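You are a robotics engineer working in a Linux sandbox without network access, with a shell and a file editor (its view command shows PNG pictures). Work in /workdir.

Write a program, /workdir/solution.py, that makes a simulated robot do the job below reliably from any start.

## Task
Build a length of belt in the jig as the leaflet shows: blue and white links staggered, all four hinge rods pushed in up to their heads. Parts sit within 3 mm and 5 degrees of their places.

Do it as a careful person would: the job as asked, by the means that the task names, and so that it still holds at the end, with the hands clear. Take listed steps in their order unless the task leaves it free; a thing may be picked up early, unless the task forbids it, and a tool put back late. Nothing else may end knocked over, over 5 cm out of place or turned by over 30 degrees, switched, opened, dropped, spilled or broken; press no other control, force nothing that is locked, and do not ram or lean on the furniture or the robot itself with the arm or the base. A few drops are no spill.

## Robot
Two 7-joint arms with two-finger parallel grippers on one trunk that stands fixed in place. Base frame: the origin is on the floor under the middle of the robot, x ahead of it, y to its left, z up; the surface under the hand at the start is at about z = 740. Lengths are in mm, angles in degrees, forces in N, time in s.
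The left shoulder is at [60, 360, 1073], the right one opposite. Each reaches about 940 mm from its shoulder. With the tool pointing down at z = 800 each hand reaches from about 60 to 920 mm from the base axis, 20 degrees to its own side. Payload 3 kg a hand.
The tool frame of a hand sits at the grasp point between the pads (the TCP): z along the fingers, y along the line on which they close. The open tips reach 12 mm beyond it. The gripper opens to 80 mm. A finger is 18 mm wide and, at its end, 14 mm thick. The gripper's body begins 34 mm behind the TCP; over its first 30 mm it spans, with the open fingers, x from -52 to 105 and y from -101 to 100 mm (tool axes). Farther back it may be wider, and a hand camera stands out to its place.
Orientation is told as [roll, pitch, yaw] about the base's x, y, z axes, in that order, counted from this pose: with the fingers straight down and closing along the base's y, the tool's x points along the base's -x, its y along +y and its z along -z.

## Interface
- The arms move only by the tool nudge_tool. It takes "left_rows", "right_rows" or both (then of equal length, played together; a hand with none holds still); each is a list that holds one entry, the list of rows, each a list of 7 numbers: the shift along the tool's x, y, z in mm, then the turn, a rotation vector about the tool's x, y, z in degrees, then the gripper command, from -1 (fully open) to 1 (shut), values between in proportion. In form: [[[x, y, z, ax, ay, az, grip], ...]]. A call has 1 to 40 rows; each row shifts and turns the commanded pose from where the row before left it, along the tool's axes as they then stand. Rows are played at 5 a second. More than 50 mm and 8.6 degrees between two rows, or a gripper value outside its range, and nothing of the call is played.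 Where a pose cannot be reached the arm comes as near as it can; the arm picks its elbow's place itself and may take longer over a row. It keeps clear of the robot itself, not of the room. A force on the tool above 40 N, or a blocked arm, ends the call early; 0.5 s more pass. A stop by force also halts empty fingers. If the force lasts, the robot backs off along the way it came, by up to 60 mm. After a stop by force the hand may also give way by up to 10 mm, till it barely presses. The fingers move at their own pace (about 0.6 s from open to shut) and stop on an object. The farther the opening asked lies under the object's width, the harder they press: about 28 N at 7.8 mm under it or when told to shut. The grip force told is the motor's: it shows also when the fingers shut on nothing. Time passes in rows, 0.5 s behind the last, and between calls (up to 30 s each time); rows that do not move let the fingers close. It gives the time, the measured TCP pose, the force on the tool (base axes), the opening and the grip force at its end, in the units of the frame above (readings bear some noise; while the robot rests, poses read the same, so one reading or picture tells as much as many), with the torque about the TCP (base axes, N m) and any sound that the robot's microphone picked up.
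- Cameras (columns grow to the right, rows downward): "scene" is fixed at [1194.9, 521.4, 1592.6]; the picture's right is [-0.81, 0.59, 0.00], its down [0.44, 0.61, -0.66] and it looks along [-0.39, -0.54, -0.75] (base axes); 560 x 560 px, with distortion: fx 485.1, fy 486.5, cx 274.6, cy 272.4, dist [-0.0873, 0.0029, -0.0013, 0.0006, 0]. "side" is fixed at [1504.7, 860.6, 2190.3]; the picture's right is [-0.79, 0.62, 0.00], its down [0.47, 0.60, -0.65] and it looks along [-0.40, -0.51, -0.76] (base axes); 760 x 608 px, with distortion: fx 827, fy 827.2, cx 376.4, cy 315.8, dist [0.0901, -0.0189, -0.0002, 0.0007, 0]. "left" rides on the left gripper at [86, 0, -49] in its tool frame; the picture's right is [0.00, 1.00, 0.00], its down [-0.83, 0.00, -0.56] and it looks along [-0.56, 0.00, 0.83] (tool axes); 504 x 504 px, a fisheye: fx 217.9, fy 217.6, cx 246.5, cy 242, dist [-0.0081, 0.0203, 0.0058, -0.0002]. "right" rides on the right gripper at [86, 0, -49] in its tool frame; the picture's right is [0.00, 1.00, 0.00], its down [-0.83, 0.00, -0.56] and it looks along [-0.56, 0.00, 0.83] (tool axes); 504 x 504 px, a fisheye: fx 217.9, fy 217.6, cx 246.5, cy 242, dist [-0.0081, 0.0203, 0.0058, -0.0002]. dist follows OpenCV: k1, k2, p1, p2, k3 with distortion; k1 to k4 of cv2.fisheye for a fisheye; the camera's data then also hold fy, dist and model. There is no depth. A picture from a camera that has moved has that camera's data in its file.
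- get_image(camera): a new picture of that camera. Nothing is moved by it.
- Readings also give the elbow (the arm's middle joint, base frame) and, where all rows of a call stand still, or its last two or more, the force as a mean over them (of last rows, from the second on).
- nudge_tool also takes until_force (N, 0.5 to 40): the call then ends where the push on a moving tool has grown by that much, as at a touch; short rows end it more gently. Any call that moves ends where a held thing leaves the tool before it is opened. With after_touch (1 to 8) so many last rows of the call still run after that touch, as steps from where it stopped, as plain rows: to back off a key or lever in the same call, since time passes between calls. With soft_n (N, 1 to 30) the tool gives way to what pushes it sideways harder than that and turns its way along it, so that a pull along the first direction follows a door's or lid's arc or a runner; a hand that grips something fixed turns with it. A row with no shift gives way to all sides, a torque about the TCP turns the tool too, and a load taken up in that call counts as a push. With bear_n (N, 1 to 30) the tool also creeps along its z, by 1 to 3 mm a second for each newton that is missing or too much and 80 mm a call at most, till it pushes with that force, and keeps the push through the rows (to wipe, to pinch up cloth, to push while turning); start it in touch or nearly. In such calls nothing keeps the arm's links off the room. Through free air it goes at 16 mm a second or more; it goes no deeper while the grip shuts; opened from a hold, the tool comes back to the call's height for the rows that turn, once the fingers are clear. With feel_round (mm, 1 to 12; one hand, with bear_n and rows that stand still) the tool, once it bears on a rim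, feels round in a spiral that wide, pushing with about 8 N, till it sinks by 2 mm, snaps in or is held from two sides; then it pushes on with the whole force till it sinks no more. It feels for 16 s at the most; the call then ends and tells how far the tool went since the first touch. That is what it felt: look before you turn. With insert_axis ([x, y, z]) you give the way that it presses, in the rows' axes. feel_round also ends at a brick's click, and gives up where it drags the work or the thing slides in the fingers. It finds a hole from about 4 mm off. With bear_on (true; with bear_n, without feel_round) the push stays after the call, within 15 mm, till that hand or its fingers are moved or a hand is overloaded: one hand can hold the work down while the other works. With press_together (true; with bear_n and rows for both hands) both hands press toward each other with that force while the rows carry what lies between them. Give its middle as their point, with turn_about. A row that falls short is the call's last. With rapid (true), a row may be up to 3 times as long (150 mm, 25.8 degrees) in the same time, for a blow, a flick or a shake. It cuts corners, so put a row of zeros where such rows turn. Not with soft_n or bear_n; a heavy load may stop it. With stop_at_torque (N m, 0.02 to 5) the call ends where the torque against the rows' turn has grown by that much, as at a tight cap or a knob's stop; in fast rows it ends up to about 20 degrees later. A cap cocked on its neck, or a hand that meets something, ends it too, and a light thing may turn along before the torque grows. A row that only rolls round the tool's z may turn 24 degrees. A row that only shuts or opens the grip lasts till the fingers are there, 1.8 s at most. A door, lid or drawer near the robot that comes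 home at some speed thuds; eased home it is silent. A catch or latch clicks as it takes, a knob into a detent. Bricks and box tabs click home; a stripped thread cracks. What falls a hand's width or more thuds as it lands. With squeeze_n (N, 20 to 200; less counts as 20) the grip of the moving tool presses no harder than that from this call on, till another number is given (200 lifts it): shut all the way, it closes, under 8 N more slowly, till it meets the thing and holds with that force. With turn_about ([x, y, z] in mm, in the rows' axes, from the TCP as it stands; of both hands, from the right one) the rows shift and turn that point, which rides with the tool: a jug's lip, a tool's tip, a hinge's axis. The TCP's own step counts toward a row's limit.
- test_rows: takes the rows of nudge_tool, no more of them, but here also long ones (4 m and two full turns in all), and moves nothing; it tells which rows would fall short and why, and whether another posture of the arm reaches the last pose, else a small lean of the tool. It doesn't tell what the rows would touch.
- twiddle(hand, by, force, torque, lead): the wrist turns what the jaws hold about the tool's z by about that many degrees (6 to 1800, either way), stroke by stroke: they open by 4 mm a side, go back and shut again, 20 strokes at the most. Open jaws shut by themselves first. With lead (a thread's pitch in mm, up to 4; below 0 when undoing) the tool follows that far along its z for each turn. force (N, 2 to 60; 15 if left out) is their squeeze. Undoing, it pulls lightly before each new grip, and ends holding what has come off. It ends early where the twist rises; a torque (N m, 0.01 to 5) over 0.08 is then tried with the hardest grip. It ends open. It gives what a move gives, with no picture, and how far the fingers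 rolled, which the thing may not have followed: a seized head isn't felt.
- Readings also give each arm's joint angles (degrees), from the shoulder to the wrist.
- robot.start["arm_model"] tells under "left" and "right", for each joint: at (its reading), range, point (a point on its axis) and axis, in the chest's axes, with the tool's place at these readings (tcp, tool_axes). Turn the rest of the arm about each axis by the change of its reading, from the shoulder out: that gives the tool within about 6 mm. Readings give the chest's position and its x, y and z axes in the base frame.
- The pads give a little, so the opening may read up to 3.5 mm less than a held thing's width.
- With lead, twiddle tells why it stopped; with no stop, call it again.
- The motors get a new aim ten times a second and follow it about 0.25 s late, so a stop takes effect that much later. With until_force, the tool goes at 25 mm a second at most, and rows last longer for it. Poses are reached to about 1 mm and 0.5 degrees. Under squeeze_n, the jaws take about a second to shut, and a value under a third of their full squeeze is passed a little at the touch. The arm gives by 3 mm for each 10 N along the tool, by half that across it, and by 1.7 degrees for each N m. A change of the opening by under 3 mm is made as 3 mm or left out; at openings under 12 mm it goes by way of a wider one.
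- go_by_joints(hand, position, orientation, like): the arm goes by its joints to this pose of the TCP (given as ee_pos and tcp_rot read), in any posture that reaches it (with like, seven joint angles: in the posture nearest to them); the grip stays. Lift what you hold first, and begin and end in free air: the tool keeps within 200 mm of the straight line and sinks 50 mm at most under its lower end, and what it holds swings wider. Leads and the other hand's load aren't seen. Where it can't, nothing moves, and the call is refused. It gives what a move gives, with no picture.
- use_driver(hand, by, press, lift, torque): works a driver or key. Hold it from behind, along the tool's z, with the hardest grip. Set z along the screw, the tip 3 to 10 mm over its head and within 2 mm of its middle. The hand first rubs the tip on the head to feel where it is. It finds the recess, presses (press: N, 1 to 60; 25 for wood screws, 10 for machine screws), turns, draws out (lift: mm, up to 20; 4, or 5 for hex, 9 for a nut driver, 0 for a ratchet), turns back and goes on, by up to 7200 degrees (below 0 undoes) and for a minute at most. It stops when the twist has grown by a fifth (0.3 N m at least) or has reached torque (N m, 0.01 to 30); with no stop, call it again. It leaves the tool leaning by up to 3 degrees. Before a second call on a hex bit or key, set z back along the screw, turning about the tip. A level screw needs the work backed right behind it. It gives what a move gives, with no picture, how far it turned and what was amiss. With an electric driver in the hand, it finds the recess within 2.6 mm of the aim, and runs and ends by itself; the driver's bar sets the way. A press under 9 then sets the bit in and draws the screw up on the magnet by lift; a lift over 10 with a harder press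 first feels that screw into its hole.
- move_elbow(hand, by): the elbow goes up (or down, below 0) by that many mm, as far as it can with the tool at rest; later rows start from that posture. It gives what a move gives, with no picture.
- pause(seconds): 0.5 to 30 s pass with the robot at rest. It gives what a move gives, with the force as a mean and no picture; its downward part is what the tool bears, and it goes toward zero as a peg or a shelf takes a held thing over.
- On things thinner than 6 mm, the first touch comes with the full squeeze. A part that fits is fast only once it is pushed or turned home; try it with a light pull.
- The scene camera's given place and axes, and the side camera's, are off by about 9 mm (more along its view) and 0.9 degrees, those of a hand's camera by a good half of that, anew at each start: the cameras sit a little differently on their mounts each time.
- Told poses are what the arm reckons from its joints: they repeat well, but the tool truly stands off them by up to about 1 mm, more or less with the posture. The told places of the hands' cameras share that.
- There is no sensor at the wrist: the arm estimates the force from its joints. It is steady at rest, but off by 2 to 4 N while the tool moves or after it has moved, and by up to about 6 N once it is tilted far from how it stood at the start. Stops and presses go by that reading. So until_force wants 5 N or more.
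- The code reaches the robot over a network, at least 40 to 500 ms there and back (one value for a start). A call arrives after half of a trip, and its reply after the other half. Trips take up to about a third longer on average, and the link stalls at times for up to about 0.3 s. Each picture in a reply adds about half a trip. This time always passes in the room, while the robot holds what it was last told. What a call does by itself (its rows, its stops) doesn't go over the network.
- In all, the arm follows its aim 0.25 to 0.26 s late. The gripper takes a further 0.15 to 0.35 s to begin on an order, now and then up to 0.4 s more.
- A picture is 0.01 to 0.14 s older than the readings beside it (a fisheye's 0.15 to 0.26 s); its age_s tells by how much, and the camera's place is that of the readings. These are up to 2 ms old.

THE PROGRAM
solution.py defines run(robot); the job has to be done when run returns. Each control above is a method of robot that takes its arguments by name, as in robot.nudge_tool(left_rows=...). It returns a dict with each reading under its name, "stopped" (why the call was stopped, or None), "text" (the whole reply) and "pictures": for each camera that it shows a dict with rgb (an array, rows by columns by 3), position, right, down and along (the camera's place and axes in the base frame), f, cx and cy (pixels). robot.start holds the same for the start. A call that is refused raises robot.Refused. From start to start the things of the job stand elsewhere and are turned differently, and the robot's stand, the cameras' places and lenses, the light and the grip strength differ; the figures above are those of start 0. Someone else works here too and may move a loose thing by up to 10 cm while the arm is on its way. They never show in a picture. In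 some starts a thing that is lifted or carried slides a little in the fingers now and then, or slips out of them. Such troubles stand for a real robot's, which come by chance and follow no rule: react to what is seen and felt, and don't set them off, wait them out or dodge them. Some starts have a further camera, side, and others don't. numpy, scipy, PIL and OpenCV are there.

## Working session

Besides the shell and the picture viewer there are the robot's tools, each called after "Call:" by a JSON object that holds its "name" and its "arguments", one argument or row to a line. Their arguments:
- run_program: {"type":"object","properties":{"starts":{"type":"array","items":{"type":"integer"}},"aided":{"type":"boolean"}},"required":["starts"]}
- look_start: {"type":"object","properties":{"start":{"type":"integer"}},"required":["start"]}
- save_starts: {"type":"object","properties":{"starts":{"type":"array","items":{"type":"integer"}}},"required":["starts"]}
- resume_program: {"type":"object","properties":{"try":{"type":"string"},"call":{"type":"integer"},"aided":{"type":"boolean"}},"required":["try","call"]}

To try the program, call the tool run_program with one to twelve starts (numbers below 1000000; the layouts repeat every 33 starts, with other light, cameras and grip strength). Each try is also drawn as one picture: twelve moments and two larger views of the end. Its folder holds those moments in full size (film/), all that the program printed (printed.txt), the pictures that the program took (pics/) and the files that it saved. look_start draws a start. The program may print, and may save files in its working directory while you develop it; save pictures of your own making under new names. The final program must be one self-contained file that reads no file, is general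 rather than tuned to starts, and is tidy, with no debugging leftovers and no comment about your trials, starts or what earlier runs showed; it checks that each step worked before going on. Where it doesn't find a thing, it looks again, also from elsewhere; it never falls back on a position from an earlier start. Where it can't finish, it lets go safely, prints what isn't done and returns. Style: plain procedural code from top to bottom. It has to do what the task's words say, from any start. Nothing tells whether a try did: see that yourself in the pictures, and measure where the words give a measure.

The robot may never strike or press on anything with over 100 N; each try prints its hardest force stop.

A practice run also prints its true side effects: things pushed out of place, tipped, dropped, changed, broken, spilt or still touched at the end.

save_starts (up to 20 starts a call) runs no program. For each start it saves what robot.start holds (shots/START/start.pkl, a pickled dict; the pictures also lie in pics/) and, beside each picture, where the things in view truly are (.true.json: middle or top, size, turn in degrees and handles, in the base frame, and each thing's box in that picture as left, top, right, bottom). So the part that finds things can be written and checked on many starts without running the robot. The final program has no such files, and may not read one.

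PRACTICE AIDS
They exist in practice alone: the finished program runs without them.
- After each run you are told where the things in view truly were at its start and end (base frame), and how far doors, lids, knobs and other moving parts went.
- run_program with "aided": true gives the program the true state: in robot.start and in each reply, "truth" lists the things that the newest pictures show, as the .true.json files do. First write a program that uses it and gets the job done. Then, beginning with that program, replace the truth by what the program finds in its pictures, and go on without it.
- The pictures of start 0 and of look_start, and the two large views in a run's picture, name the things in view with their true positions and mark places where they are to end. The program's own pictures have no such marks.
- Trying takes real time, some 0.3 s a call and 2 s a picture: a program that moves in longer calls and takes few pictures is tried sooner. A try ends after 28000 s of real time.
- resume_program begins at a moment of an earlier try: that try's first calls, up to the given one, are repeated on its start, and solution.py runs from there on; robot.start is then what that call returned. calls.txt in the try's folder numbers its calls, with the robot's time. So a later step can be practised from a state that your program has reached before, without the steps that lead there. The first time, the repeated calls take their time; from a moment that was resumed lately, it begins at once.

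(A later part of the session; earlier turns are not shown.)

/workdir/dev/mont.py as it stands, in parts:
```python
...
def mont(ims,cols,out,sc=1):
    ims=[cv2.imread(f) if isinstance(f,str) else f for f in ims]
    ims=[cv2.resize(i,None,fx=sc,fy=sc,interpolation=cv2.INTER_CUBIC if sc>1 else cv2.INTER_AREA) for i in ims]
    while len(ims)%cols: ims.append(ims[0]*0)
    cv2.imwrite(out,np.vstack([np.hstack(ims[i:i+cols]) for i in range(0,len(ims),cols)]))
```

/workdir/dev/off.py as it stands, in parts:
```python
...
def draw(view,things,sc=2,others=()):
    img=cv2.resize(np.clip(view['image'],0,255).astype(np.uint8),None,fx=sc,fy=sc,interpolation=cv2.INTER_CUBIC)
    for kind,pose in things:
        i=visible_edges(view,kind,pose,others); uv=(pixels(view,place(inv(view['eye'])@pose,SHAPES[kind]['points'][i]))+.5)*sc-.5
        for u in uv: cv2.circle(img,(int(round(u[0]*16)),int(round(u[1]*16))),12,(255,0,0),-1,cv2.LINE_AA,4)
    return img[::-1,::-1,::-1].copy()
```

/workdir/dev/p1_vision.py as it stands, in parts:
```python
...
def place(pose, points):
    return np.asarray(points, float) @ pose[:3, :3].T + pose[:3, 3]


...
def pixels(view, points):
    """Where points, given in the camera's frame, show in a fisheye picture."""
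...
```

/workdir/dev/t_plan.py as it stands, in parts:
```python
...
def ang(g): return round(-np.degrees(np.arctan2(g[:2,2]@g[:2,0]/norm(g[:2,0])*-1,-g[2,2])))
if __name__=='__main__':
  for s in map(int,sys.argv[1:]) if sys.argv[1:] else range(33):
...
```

```bash
cd /workdir/dev; cat p2_arm.py
```

```text
# ---------------------------------------------------------------- reach and clearance
# An arm is (hand, swing): swing is how far its elbow is turned outwards from where it goes by itself.

SIDE = {"left": 1, "right": -1}
DOWN = np.diag([-1.0, 1, -1, 1])
HALF_TURN = flat(0, 0, 0, 180)
UPPER_ARM, FOREARM, WRIST_OFFSET, HAND_LENGTH = 326.6, 392.8, 88.0, 207.0
MARGIN = 5.0                        # kept between the robot and what it passes
HAND_POINTS = np.vstack([[(x, y, z) for x, z in ((-17, -36), (17, -36), (-31, -88), (31, -88))
                          for y in np.linspace(-102, 102, 11)],
                         [(x, y, z) for x, z in ((73, -63), (91, -46), (109, -65)) for y in (-14, 14)],
                         box(-20, 20, -100, 100, -140, -60), box(-52, -28, -20, 20, -83, -43)])
FOREARM_BALLS = [(0, 0, 55), (0, 72, 55), (70, 88, 36), (130, 80, 36), (180, 45, 50),
                 (230, 0, 56), (290, 0, 56), (350, 0, 56)]
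BOUNDS = {"blue": box(-50, 50, -26, 26, 0, 28), "white": box(-25, 25, -26, 26, 0, 28),
          "rod": box(-ROD_TIP, 8, -6, 6, -6, 6), "rest": box(-150, -8, -20, 20, -ROD_REST, 1),
          "jig": box(-87, 87, -96, 96, -JIG_HEIGHT, 9),
          "leaflet": np.array([(x, y, z) for x in (-213, 213) for y, z in ((-3, 0), (135, 269), (197, 0))], float)}
UNDERSIDES = {kind: np.array([(x, y, BOUNDS[kind][0, 2]) for x in np.linspace(*BOUNDS[kind][[0, -1], 0], 7)
                              for y in BOUNDS[kind][[0, -1], 1]]) for kind in ("blue", "white", "rod")}
BOX_NORMALS = np.array([(1, 0, 0), (-1, 0, 0), (0, 1, 0), (0, -1, 0), (0, 0, 1)], float)
LEAFLET_NORMALS = np.vstack([BOX_NORMALS[:2], unit(np.array(
    [(x, y, z) for x in (-1, 0, 1) for y, z in ((-0.89, 0.45), (-0.5, 0.87), (0, 1), (0.6, 0.8), (0.97, 0.22), (-1, 0), (1, 0))]))])


def tool_at(x, y, z, yaw, pitch=0.0, roll=0.0):
    """A pose of the tool; a pitch above zero raises the camera, and the roll is about the level x axis."""
    return flat(x, y, z, yaw) @ frame(turn=(roll, 0, 0)) @ frame(turn=(0, pitch, 0)) @ DOWN


def raised(pose, height):
    return frame((0, 0, height)) @ pose


def shoulder_of(hand):
    return np.array([60.0, 360.0 * SIDE[hand], 1073.0])


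def dot(a, b):
    return (a * b).sum(-1, keepdims=True)


def posture(arm, tools):
    """Where the joints of the arm stand for each pose of the tool."""
    hand, swing = arm
    shoulder, axis = shoulder_of(hand), tools[:, :3, 2]
    hub = tools[:, :3, 3] - HAND_LENGTH * axis
    outward = straight = unit(hub - shoulder - dot(hub - shoulder, axis) * axis)
    for repeat in range(4):
        wrist, crosswise = hub - WRIST_OFFSET * outward, np.cross(outward, axis)
        twist = np.degrees(np.arctan2(-dot(tools[:, :3, 0], crosswise), -dot(tools[:, :3, 0], outward)))
        twist = wrap(SIDE[hand] * twist + 42) - 42
        span, along = norm(wrist - shoulder, axis=1, keepdims=True), unit(wrist - shoulder)
        up = unit((0, 0, 1) - along[:, 2:] * along)
        aside = SIDE[hand] * np.cross(up, along)
        swivel = np.radians(swing + 3 - 0.14 * twist)
        ahead = np.minimum((UPPER_ARM ** 2 - FOREARM ** 2 + span ** 2) / (2 * span), UPPER_ARM)
        crook = np.cos(swivel) * up + np.sin(swivel) * aside
        elbow = shoulder + ahead * along + np.sqrt(UPPER_ARM ** 2 - ahead ** 2) * crook
        hinge = np.cross(crook, along)
        forearm = unit(wrist - elbow - 0.215 * np.cross(wrist - elbow, hinge))
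        bend = dot(forearm, straight)
        outward = unit(forearm - dot(forearm, axis) * axis + (np.maximum(bend, 0.3) - bend) * straight)
    return SimpleNamespace(wrist=wrist, elbow=elbow, forearm=forearm, crosswise=crosswise, hinge=hinge, along=along,
                           up=up, aside=aside, swivel=np.degrees(swivel[:, 0]), span=span[:, 0], twist=twist[:, 0],
                           bend=np.degrees(np.arcsin(bend[:, 0])))


def strain(arm, tools):
    """How awkward each pose is for the arm: 0 is easy, infinite is out of reach."""
    joints = posture(arm, tools)
    wound = abs(joints.twist + 42)
    cost = np.maximum(joints.span - 685, 0) ** 2 / 15 + np.maximum(wound - 140, 0) + np.maximum(20 - joints.bend, 0)
    return np.where((joints.span > 717) | (joints.span < 230) | (wound > 162), np.inf, cost)


def solids_of(things):
    """The things' outer bounds, as planes in the base frame that face upwards or sideways."""
    solids = []
    for kind, pose in things:
        corners = place(pose, BOUNDS[kind])
        normals = (LEAFLET_NORMALS if kind == "leaflet" else BOX_NORMALS) @ flat(0, 0, 0, yaw_of(pose))[:3, :3].T
        solids.append(np.c_[normals, -(normals @ corners.T).max(1)])
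    return solids


def room_at(solids, points):
    """How far each point lies outside the nearest solid."""
    return np.min([heights(planes, np.array(points)).max(-1) for planes in solids], 0)


def lift_needed(arm, tools, solids, carried=()):
    """How far each pose must rise for the arm, the hand and the carried points to clear the bench and the solids."""
    joints, own = posture(arm, tools), np.vstack([HAND_POINTS, *carried])
    balls = [(tools[:, :3, 3] - back * tools[:, :3, 2], 46) for back in (150, 200, 250)]
    balls += [(joints.wrist - back * joints.forearm + side * joints.crosswise, size) for back, side, size in FOREARM_BALLS]
    balls += [(joints.elbow + side * joints.hinge, 56) for side in (-55, 0, 55)]
    points = np.concatenate([own @ tools[:, :3, :3].transpose(0, 2, 1) + tools[:, None, :3, 3],
                             np.stack([middle for middle, _ in balls], 1)], 1)
    room = MARGIN + np.concatenate([np.zeros(len(own)), [size + 7 for _, size in balls]])
    lifts = TABLE + room - points[..., 2]
    for planes in solids:
        over = ((room[:, None] - heights(planes, points)) / np.maximum(planes[:, 2], 1e-6)).min(-1)
        lifts = np.maximum(lifts, np.minimum(over, 400))
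    return lifts.max(1)


def effort(arm, tools, solids):
    """The strain of working at each pose and of standing above it; infinite where there is no room."""
    tools = np.array(tools)
    cost = np.maximum(strain(arm, tools), strain(arm, raised(tools, 45)))
    within = cost < np.inf
    lifts = lift_needed(arm, tools[within], solids)
    cost[within] += np.where(lifts > 2.5, np.inf, 2 * np.maximum(lifts + 3, 0))
    return cost


def coordinates(hand, tool):
    """A tool's pose as its place, its yaw wound the way the wrist is, and its lean."""
    heading = np.degrees(np.arctan2(*(tool[:3, 3] - shoulder_of(hand))[1::-1]))
    wound = heading + SIDE[hand] * posture((hand, 0), tool[None]).twist[0]
    yaw = wound + wrap(yaw_of(tool) - wound)
    return np.array([*tool[:3, 3], yaw, *turn_of(flat(0, 0, 0, -yaw) @ tool @ DOWN)])


def poses_between(stations, step):
    """Poses from station to station, in steps that one row can make."""
    line = [stations[:1]]
    for a, b in zip(stations, stations[1:]):
        count = max(norm(b[:3] - a[:3]) / step, (abs(b[3] - a[3]) + norm(b[4:] - a[4:])) / 8)
        line.append(np.linspace(a, b, 1 + int(np.ceil(count)))[1:])
    line = np.vstack(line)
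    yaws, leans = (Rotation.from_rotvec(turns, degrees=True) for turns in (line[:, 3:4] * (0, 0, 1), line[:, 4:]))
    poses = np.tile(np.eye(4), (len(line), 1, 1))
    poses[:, :3, :3], poses[:, :3, 3] = (yaws * leans).as_matrix(), line[:, :3]
    return poses @ DOWN


def route(arm, start, goal, solids, carried):
    """A way from pose to pose that rises just enough over what lies under it, and goes round what is tall."""
    a, b = coordinates(arm[0], start), coordinates(arm[0], goal)
    spots = [(x, SIDE[arm[0]] * y, min(a[2], b[2])) for x in range(400, 801, 80) for y in range(-100, 501, 100)]
    ways = [[a, b]] + [[a, np.r_[spot, a[3:]], np.r_[spot, b[3:]], b] for spot in [a[:3], b[:3]] + spots]
    ways += [[a, np.r_[spot, (a[3:] + b[3:]) / 2], b] for spot in spots]
    best = (np.inf, None)
    for stations in sorted(ways, key=lambda way: norm(np.diff(way, axis=0)[:, :3], axis=1).sum()):
        poses = poses_between(np.array(stations), 24)
        if 4 * len(poses) >= best[0]:
            continue
        apart = np.maximum(abs(np.arange(len(poses)) - np.arange(len(poses))[:, None]) - 1, 0)
        for repeat in range(3):
            lifts = lift_needed(arm, poses, solids, carried)
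            poses[:, 2, 3] += np.maximum((lifts - 14 * apart).max(1), 0)
        extra = max(poses[:, 2, 3].max() - max(a[2], b[2], TABLE + 110), 0)
        cost = 4 * len(poses) + 2 * extra + 100 * np.isinf(strain(arm, poses)).sum()
        best = min(best, (cost, poses), key=lambda entry: entry[0])
        if cost == 4 * len(poses):
            break
    return best[1]


# ---------------------------------------------------------------- ways to hold things
# A grip is the tool's pose in the frame of the thing that it holds.

def rib_grip(pitch, offset=0.0, skew=0.0, roll=0.0):
    """The fingertips astride a link's rib, just above its body."""
    angle = np.radians(pitch)
    return tool_at(offset, 0, 15.8 + 12 * np.cos(angle) + 9 * abs(np.sin(angle)) + 0.3 * abs(roll), skew, pitch, roll)


def head_grip(lean, roll):
    """The fingers on a rod's head, leaning towards its tip; the camera looks along the rod from behind."""
    return frame(turn=(roll, 0, 0)) @ tool_at(1, 0, 4, 180, -lean)


def head_push(lean, roll, yaw):
    """The edge of the shut fingertips against the back of a rod's head."""
    side = 1 if yaw == 0 else -1
    return frame(turn=(roll, 0, 0)) @ tool_at(8, 0, -2.5, yaw, side * lean) @ frame((-9 * side, 0, -12))


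def cheapest(plans):
    return min(plans, key=lambda plan: plan.cost, default=SimpleNamespace(cost=np.inf))


def plan_transfers(links, goal, solids):
    """For each link, the easiest way to take it to the goal in one grip."""
    starts, ends = np.array([[link, link @ HALF_TURN] for link in links]), np.array([goal, goal @ HALF_TURN])
    plans = [[] for _ in links]
    for hand, pitch in itertools.product(HANDS, (0, -9, 9, -17, 17, -24, 24)):
        grip = rib_grip(pitch)
        laying = effort((hand, 0), ends @ grip, solids) + abs(pitch)
        if laying.min() < np.inf:
            taking = effort((hand, 0), starts.reshape(-1, 4, 4) @ grip, solids).reshape(-1, 2)
            for k, costs in enumerate(taking):
                plans[k].append(SimpleNamespace(
                    cost=costs.min() + laying.min() + norm(links[k][:3, 3] - shoulder_of(hand)) / 50, arm=(hand, 0),
                    start=starts[k, costs.argmin()], grip=grip, hold=grip, end=ends[laying.argmin()], opening=24))
    return [cheapest(options) for options in plans]


def outline_of(kind):
    return np.array([(x, y, 5) for x in 12.5 * np.arange(-CELLS[kind], CELLS[kind] + 1, 2) for y in (-25, 0, 25)])


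def awkward_grips(kind, link, solids):
    """Grips for a link that lies far off or hemmed in, the easiest first.

    The fingers may come askew to the rib: they turn the link as they shut.
    """
    far = 12.5 * CELLS[kind] - 13
    skews = (0, 20, -20, 38, -38, 55, -55) + ((70, -70) if kind == "white" else ())
    choices = list(itertools.product((0, -15, -25, -32, 15, 22, 27, 32, 37, 43), (0, far, -far), skews, (0, 10, -10)))
    grips, plans = np.array([rib_grip(*choice) for choice in choices]), []
    for arm, start in itertools.product(itertools.product(HANDS, (0, 25, 45)), (link, link @ HALF_TURN)):
        costs = effort(arm, start @ grips, solids) + abs(np.array(choices)) @ (1, 0.4, 0.6, 5) + 1.5 * arm[1]
        if arm[1]:
            costs[posture(arm, start @ grips).twist > -70] = np.inf
        for k in np.argsort(costs)[:20]:
            pitch, offset, skew, _ = choices[k]
            turned = place(start @ flat(offset, 0, 0, skew) @ flat(-offset, 0, 0), outline_of(kind))
            squeeze = max(1 - room_at(solids, turned).min(), 0)
            opening = min(22 + 18 * abs(np.tan(np.radians(skew))) + abs(skew) / 6, 66)
            plans.append(SimpleNamespace(cost=costs[k] + 10 * squeeze, arm=arm, start=start, grip=grips[k],
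                                         hold=rib_grip(pitch, offset), opening=opening))
    return sorted((plan for plan in plans if plan.cost < np.inf), key=lambda plan: plan.cost)


def plan_fetch(kind, link, goal, jig, solids):
    """A way to set a link down on a free spot from which it can be taken to the goal."""
    spots = place(jig, [(x, y, -JIG_HEIGHT) for x in range(-420, 421, 28) for y in range(-196, 197, 28)])
    spots = spots[np.min([norm(spots - shoulder_of(hand), axis=1) for hand in HANDS], 0) < 850]
    ends = np.array([flat(*spot, yaw) for spot in spots for yaw in range(0, 180, 45)])
    room = room_at(solids, outline_of(kind) @ ends[:, :3, :3].transpose(0, 2, 1) + ends[:, None, :3, 3]).min(1)
    free = np.flatnonzero(room > 14)
    free = free[::1 + len(free) // 250]
    ends, plans = ends[free], []
    onward = np.array([min(plan.cost, 200) for plan in plan_transfers(ends, goal, solids)])
    onward += norm(ends[:, :3, 3] - link[:3, 3], axis=1) / 12 + np.maximum(30 - room[free], 0)
    ends, onward = np.concatenate([ends, ends @ HALF_TURN]), np.tile(onward, 2)
    for plan in awkward_grips(kind, link, solids)[:12]:
        turns = abs(wrap(np.array([yaw_of(end) for end in ends]) - yaw_of(plan.start @ plan.grip)))
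        costs = effort(plan.arm, ends @ plan.hold, solids) + onward + turns / 10
        plan.cost, plan.end = plan.cost + costs.min(), ends[costs.argmin()]
        plans.append(plan)
    return cheapest(plans)


def plan_rod(rod, hinge, solids):
    """The easiest way to take a rod by its head and to bring it in along the hinge line."""
    plans, rolls = [], np.array([0, 6, -6, 12, -12, 18, -18, 24, -24])
    for hand, lean in itertools.product(HANDS, (14, 20, 8, 26)):
        grips = np.array([head_grip(lean, roll) for roll in rolls])
        taking = effort((hand, 0), rod @ grips[:5], solids) + abs(rolls[:5])
        threading = abs(rolls) + np.max([effort((hand, 0), hinge @ flat(x, 0, 0) @ grips, solids) for x in (20, 90, 165)], 0)
        plans.append(SimpleNamespace(
            cost=taking.min() + threading.min() + abs(lean - 14) + norm(rod[:3, 3] - shoulder_of(hand)) / 50,
            arm=(hand, 0), start=rod, grip=grips[taking.argmin()], hold=grips[taking.argmin()],
            roll=rolls[threading.argmin()], opening=21))
    return cheapest(plans)


def plan_push(hinge, solids, used):
    """The easiest way to push a rod home, with the hand that was used last if that will do."""
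    choices = list(itertools.product((5, 14, 22, 30), (0, 6, -6, 12, -12, 18, -18, 24, -24), (180, 0)))
    grips, plans = np.array([head_push(*choice) for choice in choices]), []
    for hand in HANDS:
        costs = np.max([effort((hand, 0), hinge @ flat(x, 0, 0) @ grips, solids) for x in (-3, 30)], 0)
        costs += abs(np.array(choices)) @ (0.5, 1, -0.1) + 30 * (hand != used)
        plans.append(SimpleNamespace(cost=costs.min(), arm=(hand, 0), grip=grips[costs.argmin()]))
    return cheapest(plans)
```

```bash
cd /workdir/dev; cat p3_robot.py
```

```text
# ---------------------------------------------------------------- moving the hands

LOW_THINGS = np.array([[0, 0, 1, -TABLE - 28]])     # a part may lie anywhere on the bench


def measured(cell, hand):
    pose = frame(cell.reading[hand + "_ee_pos"])
    pose[:3, :3] = Rotation.from_euler("xyz", cell.reading[hand + "_tcp_rot"], degrees=True).as_matrix()
    return pose @ DOWN


def apart(a, b):
    """The distance between two poses; a degree counts as a millimetre."""
    return max(norm(a[:3, 3] - b[:3, 3]), norm(turn_of(inv(a) @ b)))


def play(cell, hand, poses, still=2, **limits):
    """Takes the hand through the poses, one a row; tells whether nothing stopped it."""
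    poses = np.array([cell.aim[hand], *poses])
    rows = [[*step[:3, 3], *turn_of(step)] for step in inv(poses[:-1]) @ poses[1:]] + [[0] * 6] * still
    rows = [[float(value) for value in row] + [1 - cell.opening[hand] / 40] for row in rows]
    for first in range(0, len(rows), 40):
        cell.reading = cell.robot.nudge_tool(**{hand + "_rows": [rows[first:first + 40]]}, **limits)
        if cell.reading["stopped"] or "out of reach" in cell.reading["text"]:
            log(cell, hand, "STOP", cell.reading["stopped"], [t for t in cell.reading["text"].split("\n")[16:] if "chest" not in t and "joints allow" not in t], measured(cell, hand)[:3, 3], poses[-1][:3, 3], cell.reading[hand + "_wrist_force"])  #DBG
        if cell.reading["stopped"]:
            cell.aim[hand] = measured(cell, hand)
            return False
    cell.aim[hand] = poses[-1]
    if "out of reach" in cell.reading["text"] and apart(poses[-1], measured(cell, hand)) > 3:
        cell.aim[hand] = measured(cell, hand)
    return True


def line(cell, hand, goal, step):
    return poses_between(np.array([coordinates(hand, cell.aim[hand]), coordinates(hand, goal)]), step)[1:]


def move(cell, hand, goal, step=15, still=2):
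    return play(cell, hand, line(cell, hand, goal, step), still)


def creep(cell, hand, goal, force=8, step=3):
    """A slow, straight move that ends at a touch; gives the distance that is left."""
    play(cell, hand, line(cell, hand, goal, step), 1, until_force=force)
    return norm(goal[:3, 3] - measured(cell, hand)[:3, 3])


def settle(cell, hand, goal, tolerance=0.3):
    """Brings the measured pose onto the goal, against the friction of the joints."""
    move(cell, hand, goal)
    for repeat in range(5):
        now = measured(cell, hand)
        if not tolerance < apart(now, goal) < 4:
            break
        move(cell, hand, cell.aim[hand] @ frame(0.8 * (inv(now) @ goal)[:3, 3], 0.8 * turn_of(inv(now) @ goal)), still=1)
    log(cell, hand, "settled", repeat, measured(cell, hand)[:3, 3] - goal[:3, 3], turn_of(measured(cell, hand) @ inv(goal)))  #DBG


def set_fingers(cell, hand, opening):
    """Opens or shuts the fingers; gives the opening that they come to."""
    cell.opening[hand] = opening
    play(cell, hand, [], 4)
    return cell.reading[hand + "_opening"]


def holding(cell, hand):
    return cell.opening[hand] == 0 and cell.reading[hand + "_opening"] > 2.5


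def swing_of(cell, hand):
    """How far the elbow stands turned outwards from where it usually goes."""
    joints = posture((hand, 0), measured(cell, hand)[None])
    crook = np.array(cell.reading[hand + "_elbow"]) - shoulder_of(hand)
    return np.degrees(np.arctan2(crook @ joints.aside[0], crook @ joints.up[0])) - joints.swivel[0]


def set_swing(cell, arm):
    """Raises or lowers the elbow towards the swing that the plan counts on."""
    hand = arm[0]
    now = swing_of(cell, hand)
    if abs(now - arm[1]) > 14 and lift_needed(arm, cell.aim[hand][None], solids_of(fixtures(cell)))[0] < 0:
        wanted, present = (posture((hand, swing), cell.aim[hand][None]) for swing in (arm[1], now))
        rise = wanted.elbow[0, 2] - present.elbow[0, 2]
        if wanted.swivel[0] * present.swivel[0] < 0:
            rise = 100
        if abs(rise) > 4:
            cell.reading = cell.robot.move_elbow(hand=hand, by=float(rise))
            cell.aim[hand] = measured(cell, hand)
            log(cell, hand, "ELBOW", now, arm[1], rise, swing_of(cell, hand))  #DBG


def fixtures(cell):
    """What stays where it is: the jig, the belt so far, the leaflet and the rod rest."""
    belt = [(LINK_PLACES[k][0], cell.jig @ flat(*LINK_PLACES[k][1:], 0)) for k in cell.laid]
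    return [("jig", cell.jig), ("leaflet", cell.leaflet)] + belt + cell.rests


def obstacles(cell, but=None):
    return solids_of(fixtures(cell) + [(part.kind, part.pose) for part in cell.loose if part is not but])


def travel(cell, arm, goal, load=None):
    """Brings the hand, with the part that it holds, to the goal or as low over it as is clear."""
    hand = arm[0]
    other = HANDS[hand == "left"]
    if apart(cell.aim[other], parking(other)) > 20 and apart(goal, parking(hand)) > 1:
        travel(cell, (other, 0), parking(other))
    half = cell.opening[hand] / 2 + 17
    carried = [box(-10, 10, -half, half, -10, 12)]
    if load:
        carried.append(place(inv(load.grip), UNDERSIDES[load.kind]))
    solids = obstacles(cell, load) + [LOW_THINGS]
    poses = route((hand, swing_of(cell, hand)), cell.aim[hand], goal, solids, carried)
    log(cell, hand, "travel", goal[:3, 3], yaw_of(goal), "rows", len(poses), "top", poses[:, 2, 3].max(), "swing", swing_of(cell, hand))  #DBG
    if not play(cell, hand, [*line(cell, hand, poses[0], 12), *poses]):
        return False
    set_swing(cell, arm)
    lift = max(lift_needed((hand, swing_of(cell, hand)), goal[None], solids, carried)[0], 0)
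    return cell.aim[hand][2, 3] < goal[2, 3] + lift + 2 or move(cell, hand, raised(goal, lift))


def parking(hand):
    return tool_at(430, 500 * SIDE[hand], TABLE + 330, -15 * SIDE[hand])


def rise(cell, hand, height):
    return move(cell, hand, raised(cell.aim[hand], height), 8)


# ---------------------------------------------------------------- looking

def camera_pose(picture):
    pose = frame(picture["position"])
    pose[:3, :3] = Rotation.from_matrix(np.array([picture[key] for key in ("right", "down", "along")]).T).as_matrix()
    return pose


def view_of(cell, hand, picture):
    tool = measured(cell, hand)
    return dict(picture, image=picture["rgb"].astype(np.float32), hand=hand, tool=tool, eye=tool @ cell.mount[hand],
                gripper=gripper_planes(cell.reading[hand + "_opening"]), fields={})


def look(cell, hand):
    view = view_of(cell, hand, cell.robot.get_image(camera=hand)["pictures"][hand])
    keep(cell, view)  #DBG
    return view


def screens(cell, but=None):
    """The fixed things that may hide a part."""
    return [(kind, pose) for kind, pose in fixtures(cell) if kind in SHAPES and (but is None or apart(pose, but) > 10)]


def jig_in(cell, view, others=(), radius=3):
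    """The jig's pose as this picture shows it, and the quality of the fit."""
    others = screens(cell, cell.jig) + list(others)
    if radius > 3:
        return best_fit([view], "jig", [cell.jig], radius, others, (5, 5, 5, 1, 1, 2))
    return fit([view], "jig", cell.jig, (1.5, 1.5, 1, 0.2, 0.2, 0.4), others)


def calibrate(cell, views):
    """Finds how the cameras sit on the hands and where the jig is, from pictures of the jig."""
    sightings = []
    for view in views:
        pose, quality = jig_in(cell, view, radius=14)
        shown = in_sight(view, place(pose, SHAPES["jig"]["points"]), [("leaflet", cell.leaflet)]).mean()
        log(cell, view["hand"], "sighting", pose[:3, 3], quality, shown)  #DBG
        if quality > 0.4 and shown > 0.6:
            sightings.append((view, inv(view["eye"]) @ pose))

    def unpack(values):
        mounts = {hand: cell.told_mount[hand] @ frame(*values[6 * k:6 * k + 6].reshape(2, 3)) for k, hand in enumerate(HANDS)}
        return mounts, flat(values[12], values[13], TABLE + JIG_HEIGHT, values[14])

    def errors(values):
        mounts, jig = unpack(values)
        terms = [values[:12] / np.tile((5, 5, 5, 0.5, 0.5, 0.5), 2)]
        for view, seen in sightings:
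            miss, far = inv(jig) @ view["tool"] @ mounts[view["hand"]] @ seen, (norm(seen[:3, 3]) / 300) ** 2
            terms += [miss[:3, 3] / (0.4 + 0.5 * far), turn_of(miss) / (0.12 + 0.12 * far)]
        return np.concatenate(terms)

    start = np.r_[np.zeros(12), cell.jig[:2, 3], yaw_of(cell.jig)]
    solution = least_squares(errors, start, loss="soft_l1")
    cell.mount, cell.jig = unpack(solution.x)
    log(cell, "", "calibrated", solution.x, "rms", np.sqrt(np.mean(solution.fun[12:] ** 2)))  #DBG
    for view in views:
        view["eye"] = view["tool"] @ cell.mount[view["hand"]]


def vantage(cell, hand, point, height, twist=-40):
    """A pose within reach from which the hand's camera sees the point from about this height."""
    heading = np.degrees(np.arctan2(*(point - shoulder_of(hand))[1::-1]))
    towards = np.r_[unit((shoulder_of(hand) - point)[:2]), 0]
    choices = list(itertools.product((0, 20, -20, 40, -40), (0, 15), (0, 25, 50, 80, 120, 180), (0, 50, 120, 200)))
    poses = np.array([frame(point + back * towards + (0, 0, up)) @ tool_at(0, 0, 0, heading + SIDE[hand] * twist + turn, pitch)
                      @ frame((0.65 * height - 86, 0, 49 - height)) for turn, pitch, back, up in choices])
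    costs = strain((hand, 0), poses) + abs(np.array(choices)) @ (0.5, 0.5, 0.6, 1)
    costs += 4 * np.maximum(lift_needed((hand, 0), poses, obstacles(cell), [box(-10, 10, -57, 57, 0, 12)]) + 30, 0)
    return poses[costs.argmin()]


def look_at(cell, hand, point, height, twist=-40):
    cell.opening[hand] = 80
    travel(cell, (hand, 0), vantage(cell, hand, point, height, twist))
    return look(cell, hand)


def overview(cell, hand, x, y, yaw):
    """A picture from high over the bench, where nothing is in the hand's way."""
    cell.opening[hand] = 80
    goal = tool_at(x, SIDE[hand] * y, TABLE + 325, SIDE[hand] * yaw)
    if cell.leaflet is None:
        move(cell, hand, goal, 40)
    else:
        travel(cell, (hand, 0), goal)
    return look(cell, hand)


OVERVIEWS = [(500, 290, 0), (770, 230, 0), (420, 180, -100), (640, 450, 0), (700, 170, -130), (400, 480, 60)]


def overlaps(a, b):
    """Whether two finds take up the same room, so that only one of them can be real."""
    cores = [place(part.pose, [(-x, 0, 0) for x in range(0, 160, 10)] if part.kind == "rod" else
                   [(x, 0, 7) for x in np.linspace(-1, 1, 7) * (12.5 * CELLS[part.kind] - 15)]) for part in (a, b)]
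    return norm((cores[0][:, None] - cores[1])[..., :2], axis=2).min() < (14 if "rod" in (a.kind, b.kind) else 32)


def take_stock(cell, views, kinds=("blue", "rod", "white")):
    """Adds the loose parts that these pictures show to those that are known."""
    for kind in kinds:
        finds = []
        for view in views:
            others = screens(cell)
            found = find_rods(view, others) if kind == "rod" else find_links(view, kind, TABLE, others)
            finds += [(quality - norm(pose[:3, 3] - view["eye"][:3, 3]) / 2000, pose) for pose, quality in found]
        for score, pose in sorted(finds, key=lambda find: -find[0]):
            part = SimpleNamespace(kind=kind, pose=pose, score=score, misses=0)
            if room_at(solids_of(fixtures(cell)[:2]), pose[:3, 3] + (0, 0, 3)) > 3 and not any(overlaps(part, known) for known in cell.loose):
                cell.loose.append(part)
                log(cell, "", "found", kind, pose[:3, 3], yaw_of(pose), score)  #DBG


def lacking(cell):
    """The kinds of part of which fewer are known than are still needed."""
    needed = [kind for k, (kind, _, _) in enumerate(LINK_PLACES) if k not in cell.laid] + ["rod"] * (4 - len(cell.hinged))
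    return [kind for kind in ("blue", "rod", "white") if sum(part.kind == kind for part in cell.loose) < needed.count(kind)]


def survey(cell, overviews=OVERVIEWS):
    """Looks over the bench, from one place after another, till no part is lacking."""
    for hand in HANDS:
        for x, y, yaw in overviews[:2]:
            if lacking(cell):
                take_stock(cell, [overview(cell, hand, x, y, yaw)], lacking(cell))
    if lacking(cell) and overviews[2:]:
        survey(cell, overviews[2:])


def get_bearings(cell):
    """Finds the jig and the leaflet, calibrates the cameras and finds the parts; tells whether the jig was found."""
    views = [view_of(cell, hand, cell.reading["pictures"][hand]) for hand in HANDS]
    for hand in HANDS:
        rise(cell, hand, max(TABLE + 325 - cell.aim[hand][2, 3], 0))
    for count, (x, y, yaw) in enumerate(OVERVIEWS):
        views += [overview(cell, hand, x, y, yaw) for hand in HANDS]
        jig, quality = find_jig(views) if count else (None, 0)
        if quality > 0.4:
            break
    else:
        return False
    cell.jig = flat(*jig[:2, 3], TABLE + JIG_HEIGHT, yaw_of(jig))
    cell.leaflet, score = find_leaflet(views, cell.jig)
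    log(cell, "", "jig", jig[:3, 3], yaw_of(jig), quality, "leaflet", cell.leaflet[:3, 3], yaw_of(cell.leaflet), score)  #DBG
    close = [look_at(cell, hand, cell.jig[:3, 3], 150, twist) for hand in HANDS for twist in (60, -40, -140)]
    calibrate(cell, views + close)
    cell.leaflet, score = find_leaflet(views, cell.jig)
    log(cell, "", "leaflet", cell.leaflet[:3, 3], yaw_of(cell.leaflet), score)  #DBG
    take_stock(cell, views[2:] + close[1::3])
    survey(cell, OVERVIEWS[2:])
    cell.rests = [("rest", part.pose) for part in cell.loose if part.kind == "rod"]
    return True
```

```bash
cd /workdir/dev; cat p4_task.py p9_debug.py build.py off.py mont.py
```

```text
# ---------------------------------------------------------------- handling the parts

def forget(cell, part):
    cell.loose = [other for other in cell.loose if other is not part]


def find_again(cell, hand, part):
    """Looks for a part that is not where it was: first nearby, then all over the bench."""
    log(cell, hand, "FIND AGAIN", part.kind, part.pose[:3, 3])  #DBG
    forget(cell, part)
    for height, twist in ((190, -40), (260, -130)):
        if part.kind in lacking(cell):
            take_stock(cell, [look_at(cell, hand, np.r_[part.pose[:2, 3], TABLE], height, twist)], [part.kind])
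    survey(cell)


def close_fit(cell, view, part):
    """The pose of a loose part in a close picture, and the quality of the fit."""
    others = screens(cell) + [(other.kind, other.pose) for other in cell.loose if other is not part and other.kind != "rod"]
    poses = [part.pose @ flat(0, 0, 0, turn) for turn in (0, -4, 4, -8, 8)]
    if part.kind == "rod":
        return best_fit([view], "rod", poses, 12, others, ROLLING)
    return best_fit([view], part.kind, poses, 28, others)


def pick_up(cell, part, plan):
    """Looks at the part from just above it and grips it; tells whether the hand holds it."""
    hand = plan.arm[0]
    cell.opening[hand] = max(plan.opening, 44)
    if not travel(cell, plan.arm, raised(plan.start @ plan.grip, 45)):
        return False
    view = look(cell, hand)
    pose, quality = close_fit(cell, view, part)
    mark(cell, view, part.kind, pose)  #DBG
    log(cell, hand, "close", part.kind, pose[:3, 3], yaw_of(pose), "moved", apart(pose, part.pose), quality)  #DBG
    if quality < 0.5:
        find_again(cell, hand, part)
        return False
    tool, shifted, part.pose = pose @ inv(part.pose) @ plan.start @ plan.grip, apart(pose, part.pose), pose
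    if shifted > 10:
        return False
    cell.opening[hand] = plan.opening
    move(cell, hand, raised(tool, 19))
    left = creep(cell, hand, tool)
    opening = set_fingers(cell, hand, 0) if left < 3.5 else 0
    log(cell, hand, "gripped", left, opening, cell.reading[hand + "_grasp_force"], measured(cell, hand)[:3, 3] - tool[:3, 3], cell.reading[hand + "_wrist_force"])  #DBG
    if opening > 2.5:
        part.grip = plan.hold
        return True
    part.misses += 1
    set_fingers(cell, hand, plan.opening)
    rise(cell, hand, 40)
    return False


def lost(cell, hand, part):
    """Tells whether the part has left the fingers; if so, it is looked for."""
    if holding(cell, hand):
        return False
    part.pose = measured(cell, hand) @ inv(part.grip)
    log(cell, hand, "LOST", part.kind, part.pose[:3, 3], place(inv(cell.jig), part.pose[:3, 3]))  #DBG
    rise(cell, hand, 40)
    find_again(cell, hand, part)
    return True


def carry(cell, arm, part, goal):
    """Carries the held part to the goal, or as low over it as is clear; tells whether it is still held."""
    for repeat in range(3):
        if travel(cell, arm, goal @ part.grip, part) or not holding(cell, arm[0]):
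            break
    return not lost(cell, arm[0], part)


def link_in_hand(cell, view, part):
    """Measures how the link sits in the fingers; gives the quality of the fit."""
    pose = view["tool"] @ inv(part.grip)
    best = fit([view], part.kind, pose, (3, 1.5, 2, 1.5, 3, 1.5))
    if best[1] < 0.6:
        pivot = flat(0, 0, 21)
        poses = [pose @ pivot @ frame((0, 0, -sag), (0, tip, 0)) @ inv(pivot) for tip in range(-24, 25, 4) for sag in (0, 4)]
        best = max(best, best_fit([view], part.kind, poses, 14, (), LOOSE, 5), key=lambda entry: entry[1])
    mark(cell, view, part.kind, best[0])  #DBG
    log(cell, view["hand"], "in hand", (inv(pose) @ best[0])[:3, 3], turn_of(inv(pose) @ best[0]), best[1])  #DBG
    if best[1] > 0.4:
        part.grip = inv(best[0]) @ view["tool"]
    return best[1]


def let_go(cell, hand, opening):
    set_fingers(cell, hand, opening)
    rise(cell, hand, 45)


def set_down(cell, arm, part, spot):
    """Sets a held link down on the bench."""
    hand = arm[0]
    if not carry(cell, (hand, 0), part, raised(spot, 36)):
        return
    link_in_hand(cell, look(cell, hand), part)
    move(cell, hand, raised(spot, 8) @ part.grip, 8)
    creep(cell, hand, raised(spot, -1) @ part.grip)
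    if not lost(cell, hand, part):
        part.pose = spot
        let_go(cell, hand, 30 + cell.reading[hand + "_opening"])


def seat_error(cell, view, k, jig):
    """How far the link at place k lies from it, as a pose, and the quality of the fit."""
    kind, x, y = LINK_PLACES[k]
    goal = jig @ flat(x, y, 0)
    pose, quality = fit([view], kind, goal, (2, 2, 2, 2, 2, 2), screens(cell, goal))
    mark(cell, view, kind, pose)  #DBG
    return inv(goal) @ pose, quality


def lay_link(cell, arm, part, k, end):
    """Lowers the held link into place k, steering by the link and the jig in one picture."""
    hand, spot = arm[0], inv(cell.jig) @ end
    if not carry(cell, arm, part, raised(end, 36)):
        return
    for attempt in range(7):
        view = look(cell, hand)
        quality = link_in_hand(cell, view, part)
        jig, jig_quality = jig_in(cell, view, [(part.kind, view["tool"] @ inv(part.grip))])
        mark(cell, view, "jig", jig)  #DBG
        goal = (jig if jig_quality > 0.3 else cell.jig) @ spot
        off = apart(view["tool"], raised(goal, 18) @ part.grip)
        log(cell, hand, "over jig", k, (inv(cell.jig) @ jig)[:3, 3], turn_of(inv(cell.jig) @ jig), jig_quality, "link at", (inv(goal) @ view["tool"] @ inv(part.grip))[:3, 3], turn_of(inv(goal) @ view["tool"] @ inv(part.grip)))  #DBG
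        if quality < 0.4:
            break
        if off > 6:
            move(cell, hand, raised(goal, max(view["tool"][2, 3] - (goal @ part.grip)[2, 3], 18)) @ part.grip, still=0)
        settle(cell, hand, raised(goal, 18) @ part.grip)
        if lost(cell, hand, part):
            return
        if off > 2:
            continue
        creep(cell, hand, raised(cell.aim[hand], -18.6), 7, 2)
        height = measured(cell, hand)[2, 3] - (goal @ part.grip)[2, 3]
        log(cell, hand, "lowered", height, (inv(goal) @ measured(cell, hand) @ inv(part.grip))[:3, 3], cell.reading[hand + "_wrist_force"])  #DBG
        if height < 2:
            let_go(cell, hand, 18)
            forget(cell, part)
            cell.laid.append(k)
            view = look(cell, hand)
            error, quality = seat_error(cell, view, k, jig_in(cell, view)[0])
            log(cell, hand, "LAID", k, error[:3, 3], turn_of(error), quality)  #DBG
            return
        move(cell, hand, raised(goal, 18) @ part.grip, 5)
    part.misses += 1
    set_down(cell, arm, part, np.array(part.pose))


def choose_link(cell, k):
    """The link to handle next and its plan: one that lies awkwardly is brought nearer first."""
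    kind, x, y = LINK_PLACES[k]
    goal, solids = cell.jig @ flat(x, y, 0), obstacles(cell)
    links = [part for part in cell.loose if part.kind in CELLS]
    for part in links:
        if plan_transfers([part.pose], part.pose, solids)[0].cost > 140:
            plan = plan_fetch(part.kind, part.pose, cell.jig, cell.jig, obstacles(cell, part))
            if plan.cost < np.inf:
                return part, plan
    links = [part for part in links if part.kind == kind]
    *plans, ideal = plan_transfers([part.pose for part in links] + [goal], goal, solids)
    choices = sorted(zip(links, plans), key=lambda choice: choice[1].cost + 30 * choice[0].misses - 20 * choice[0].score)
    for part, plan in choices:
        if plan.cost > ideal.cost + 50:
            plan = cheapest([plan, plan_fetch(kind, part.pose, goal, cell.jig, obstacles(cell, part))])
        if plan.cost < np.inf:
            return part, plan
    return None, None


def lay_rows(cell):
    """Lays the links in the leaflet's order; tells whether all are in."""
    for attempt in range(45):
        open_places = [k for k in range(len(LINK_PLACES)) if k not in cell.laid]
        if not open_places:
            return True
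        part, plan = choose_link(cell, open_places[0])
        if part is None:
            cell.loose = []
            survey(cell)
            continue
        log(cell, plan.arm[0], "PLAN", open_places[0], part.kind, part.pose[:3, 3], "swing", plan.arm[1], "cost", plan.cost, turn_of(plan.grip @ DOWN), plan.grip[0, 3], "to", plan.end[:3, 3])  #DBG
        if pick_up(cell, part, plan):
            if plan.end[2, 3] > TABLE + JIG_HEIGHT / 2:
                lay_link(cell, plan.arm, part, open_places[0], plan.end)
            else:
                set_down(cell, plan.arm, part, plan.end)
    return False


def rod_in_hand(cell, view, part):
    """Measures how the rod sits in the fingers; gives the quality of the fit."""
    pose = view["tool"] @ inv(part.grip)
    poses = [pose @ frame((0, 0, 0), (0, tip, 0)) for tip in np.arange(-8, 8.1, 1)]
    found, quality = best_fit([view], "rod", poses, 2, (), (2, 1, 2, 0.01, 3, 0.7), 5)
    mark(cell, view, "rod", found)  #DBG
    log(cell, view["hand"], "rod in hand", (inv(pose) @ found)[:3, 3], turn_of(inv(pose) @ found), quality)  #DBG
    if quality > 0.4:
        part.grip = inv(found) @ view["tool"]
    return quality


def thread_rod(cell, plan, part, hinge):
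    """Pushes the held rod along the hinge line till the fingers come to the jig; tells whether it is in."""
    hand = plan.arm[0]
    rolled = frame(turn=(plan.roll - np.degrees(np.arctan2(part.grip[2, 1], -part.grip[1, 1])), 0, 0))
    if not carry(cell, plan.arm, part, hinge @ flat(ROD_TIP + 14, 0, 0) @ rolled):
        return False
    for gap in (14, 0):
        rod_in_hand(cell, look(cell, hand), part)
        settle(cell, hand, hinge @ flat(ROD_TIP + gap, 0, 0) @ rolled @ part.grip, 0.4)
    view = look(cell, hand)
    mark(cell, view, "rod", view["tool"] @ inv(part.grip))  #DBG
    for x in (130, 100, 70, 45, 20):
        left = creep(cell, hand, hinge @ flat(x, 0, 0) @ rolled @ part.grip, 15, 4)
        log(cell, hand, "threading", x, left, cell.reading[hand + "_wrist_force"], cell.reading[hand + "_wrist_torque"])  #DBG
        if left > 4:
            look(cell, hand)
            return False
    set_fingers(cell, hand, 24)
    move(cell, hand, frame(hinge[:3, 0] * 25) @ cell.aim[hand])
    forget(cell, part)
    return True


def push_home(cell, hinge, used):
    plan = plan_push(hinge, obstacles(cell), used)
    hand = plan.arm[0]
    cell.opening[hand] = 0
    travel(cell, plan.arm, hinge @ flat(30, 0, 0) @ plan.grip)
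    move(cell, hand, hinge @ flat(30, 0, 0) @ plan.grip)
    left = creep(cell, hand, hinge @ flat(-5, 0, 0) @ plan.grip, 20, 2)
    log(cell, hand, "pushed", left - 5, cell.reading[hand + "_wrist_force"])  #DBG
    move(cell, hand, hinge @ flat(20, 0, 0) @ plan.grip)
    rise(cell, hand, 45)
    look(cell, hand)


def insert_rods(cell):
    used = None
    for attempt in range(8):
        open_hinges = [y for y in HINGES if y not in cell.hinged]
        if not open_hinges:
            return True
        hinge, solids = cell.jig @ flat(ROD_HOME, open_hinges[0], 7), obstacles(cell)
        choices = [(part, plan_rod(part.pose, hinge, solids)) for part in cell.loose if part.kind == "rod"]
        part, plan = min(choices, key=lambda choice: choice[1].cost)
        log(cell, plan.arm[0], "PLAN ROD", open_hinges[0], part.pose[:3, 3], plan.cost, plan.roll, turn_of(plan.grip @ DOWN))  #DBG
        if pick_up(cell, part, plan):
            if thread_rod(cell, plan, part, hinge):
                push_home(cell, hinge, plan.arm[0])
                cell.hinged.append(open_hinges[0])
            elif holding(cell, plan.arm[0]):
                return False
    return False


def run(robot):
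    cell = SimpleNamespace(robot=robot, reading=robot.start, jig=None, leaflet=None, loose=[], rests=[], laid=[], hinged=[])
    cell.aim = {hand: measured(cell, hand) for hand in HANDS}
    cell.opening = {hand: 80 for hand in HANDS}
    cell.told_mount = {hand: inv(cell.aim[hand]) @ camera_pose(robot.start["pictures"][hand]) for hand in HANDS}
    cell.mount = dict(cell.told_mount)
    if get_bearings(cell) and lay_rows(cell) and insert_rods(cell):
        look_at(cell, "left", cell.jig[:3, 3], 150)
        for hand in HANDS:
            travel(cell, (hand, 0), parking(hand))


import pickle, time, traceback
KEPT = []
T0 = time.time()


def log(cell, hand, *items):
    def show(v):
        if isinstance(v, (float, np.floating)): return f"{v:.2f}"
        if isinstance(v, np.ndarray): return "[" + " ".join(f"{x:.1f}" for x in v.ravel()) + "]"
        return str(v)
    print(f"{cell.reading['clock']:.0f}s #{len(KEPT)} {hand[:1]}", *map(show, items), flush=True)


def keep(cell, view):
    view["number"] = len(KEPT)
    KEPT.append(dict({k: v for k, v in view.items() if k not in ("image", "fields")}, marks=[], laid=list(cell.laid), jig=cell.jig, leaflet=cell.leaflet, clock=cell.reading["clock"]))


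def mark(cell, view, kind, pose):
    KEPT[view["number"]]["marks"].append((kind, pose))


inner_run = run


def run(robot):
    try:
        inner_run(robot)
    finally:
        print("real time", round(time.time() - T0), "cpu", round(time.process_time()))
        pickle.dump(KEPT, open("views.pkl", "wb"))
import sys
final=len(sys.argv)>1 and sys.argv[1]=='final'
s=''.join(open(f'/workdir/dev/{p}.py').read() for p in ['p1_vision','p2_arm','p3_robot','p4_task'])
if final: s=''.join(l for l in s.splitlines(True) if not l.rstrip().endswith('#DBG'))
else: s+=open('/workdir/dev/p9_debug.py').read()
compile(s,'solution.py','exec'); open('/workdir/solution.py','w').write(s); print(len(s.splitlines()),'lines')
import sys,pickle,json,glob,time
from p1_vision import *
from mont import mont
def toolpose(r,h):
    M=np.eye(4); M[:3,:3]=Rotation.from_euler('xyz',r[h+'_tcp_rot'],degrees=True).as_matrix()@np.diag([-1.,1,-1]); M[:3,3]=r[h+'_ee_pos']; return M
def mkview(p,r,h):
    E=np.eye(4); E[:3,:3]=Rotation.from_matrix(np.array([p['right'],p['down'],p['along']]).T).as_matrix(); E[:3,3]=p['position']
    return dict(p,image=p['rgb'].astype(np.float32),eye=E,tool=toolpose(r,h),gripper=gripper_planes(r[h+'_opening']),fields={},hand=h)
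def startviews(s):
    d=pickle.load(open(f'/workdir/shots/{s}/start.pkl','rb')); return [mkview(d['pictures'][h],d,h) for h in HANDS]
def truth(s):
    th={}
    for f in glob.glob(f'/workdir/shots/{s}/pics/*.true.json'):
        for t in json.load(open(f))['things']: th[(t['name'],tuple(t['centre']))]=t
    return list(th.values())
def draw(view,things,sc=2,others=()):
    img=cv2.resize(np.clip(view['image'],0,255).astype(np.uint8),None,fx=sc,fy=sc,interpolation=cv2.INTER_CUBIC)
    for kind,pose in things:
        i=visible_edges(view,kind,pose,others); uv=(pixels(view,place(inv(view['eye'])@pose,SHAPES[kind]['points'][i]))+.5)*sc-.5
        for u in uv: cv2.circle(img,(int(round(u[0]*16)),int(round(u[1]*16))),12,(255,0,0),-1,cv2.LINE_AA,4)
    return img[::-1,::-1,::-1].copy()
import cv2,numpy as np,pickle,sys
def mont(ims,cols,out,sc=1):
    ims=[cv2.imread(f) if isinstance(f,str) else f for f in ims]
    ims=[cv2.resize(i,None,fx=sc,fy=sc,interpolation=cv2.INTER_CUBIC if sc>1 else cv2.INTER_AREA) for i in ims]
    while len(ims)%cols: ims.append(ims[0]*0)
    cv2.imwrite(out,np.vstack([np.hstack(ims[i:i+cols]) for i in range(0,len(ims),cols)]))
```

```bash
cd /workdir/dev; rm -f ../v/*.png; cat > show.py <<'E'
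from off import *
def load(run):
    K=pickle.load(open(glob.glob(f'/workdir/runs/{run}*/views.pkl')[0],'rb'))
    for v in K: v['image']=v['rgb'].astype(np.float32); v['fields']={}
    return K
def crop(img,v,sc,c=None,r=130):
    if c is None: return img
    u=pixels(v,place(inv(v['eye']),c)); x,y=(503-u[0])*sc,(503-u[1])*sc
    x=int(np.clip(x,r*sc,(504-r)*sc)); y=int(np.clip(y,r*sc,(504-r)*sc))
    return img[y-r*sc:y+r*sc,x-r*sc:x+r*sc]
if __name__=='__main__':
    K=load(sys.argv[1]); mode=sys.argv[2]; ims=[]
    for n in map(int,sys.argv[3:]):
        v=K[n-1]
        if mode=='raw': im=draw(v,[],1)
        elif mode=='full': im=draw(v,v['marks'],1)
        else: im=crop(draw(v,v['marks'] if mode=='zoom' else [],2),v,2,v['marks'][0][1][:3,3] if v['marks'] else v['tool'][:3,3])
        im=im.copy(); cv2.putText(im,str(n),(5,20),0,.7,(0,0,255),2); ims.append(im)
    mont(ims,min(3,len(ims)),'/workdir/v/s.png')
E
python3 show.py 008 zoom 11 14 18 19 21 22; python3 - <<'E'
import pickle
K=pickle.load(open('/workdir/runs/008_start6/views.pkl','rb'))
for i in (4,7,10,13): v=K[i]; print(v['hand'],{k:v[k] for k in v if k in('f','fy','cx','cy','dist','age_s','model')},v['rgb'].shape)
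E
```

```text
left {'f': 217.9, 'cx': 246.5, 'cy': 242.0, 'fy': 217.6, 'dist': array([-0.0081,  0.0203,  0.0058, -0.0002]), 'model': 'fisheye', 'age_s': 0.23} (504, 504, 3)
right {'f': 217.9, 'cx': 246.5, 'cy': 242.0, 'fy': 217.6, 'dist': array([-0.0081,  0.0203,  0.0058, -0.0002]), 'model': 'fisheye', 'age_s': 0.247} (504, 504, 3)
right {'f': 217.9, 'cx': 246.5, 'cy': 242.0, 'fy': 217.6, 'dist': array([-0.0081,  0.0203,  0.0058, -0.0002]), 'model': 'fisheye', 'age_s': 0.243} (504, 504, 3)
left {'f': 217.9, 'cx': 246.5, 'cy': 242.0, 'fy': 217.6, 'dist': array([-0.0081,  0.0203,  0.0058, -0.0002]), 'model': 'fisheye', 'age_s': 0.223} (504, 504, 3)
```

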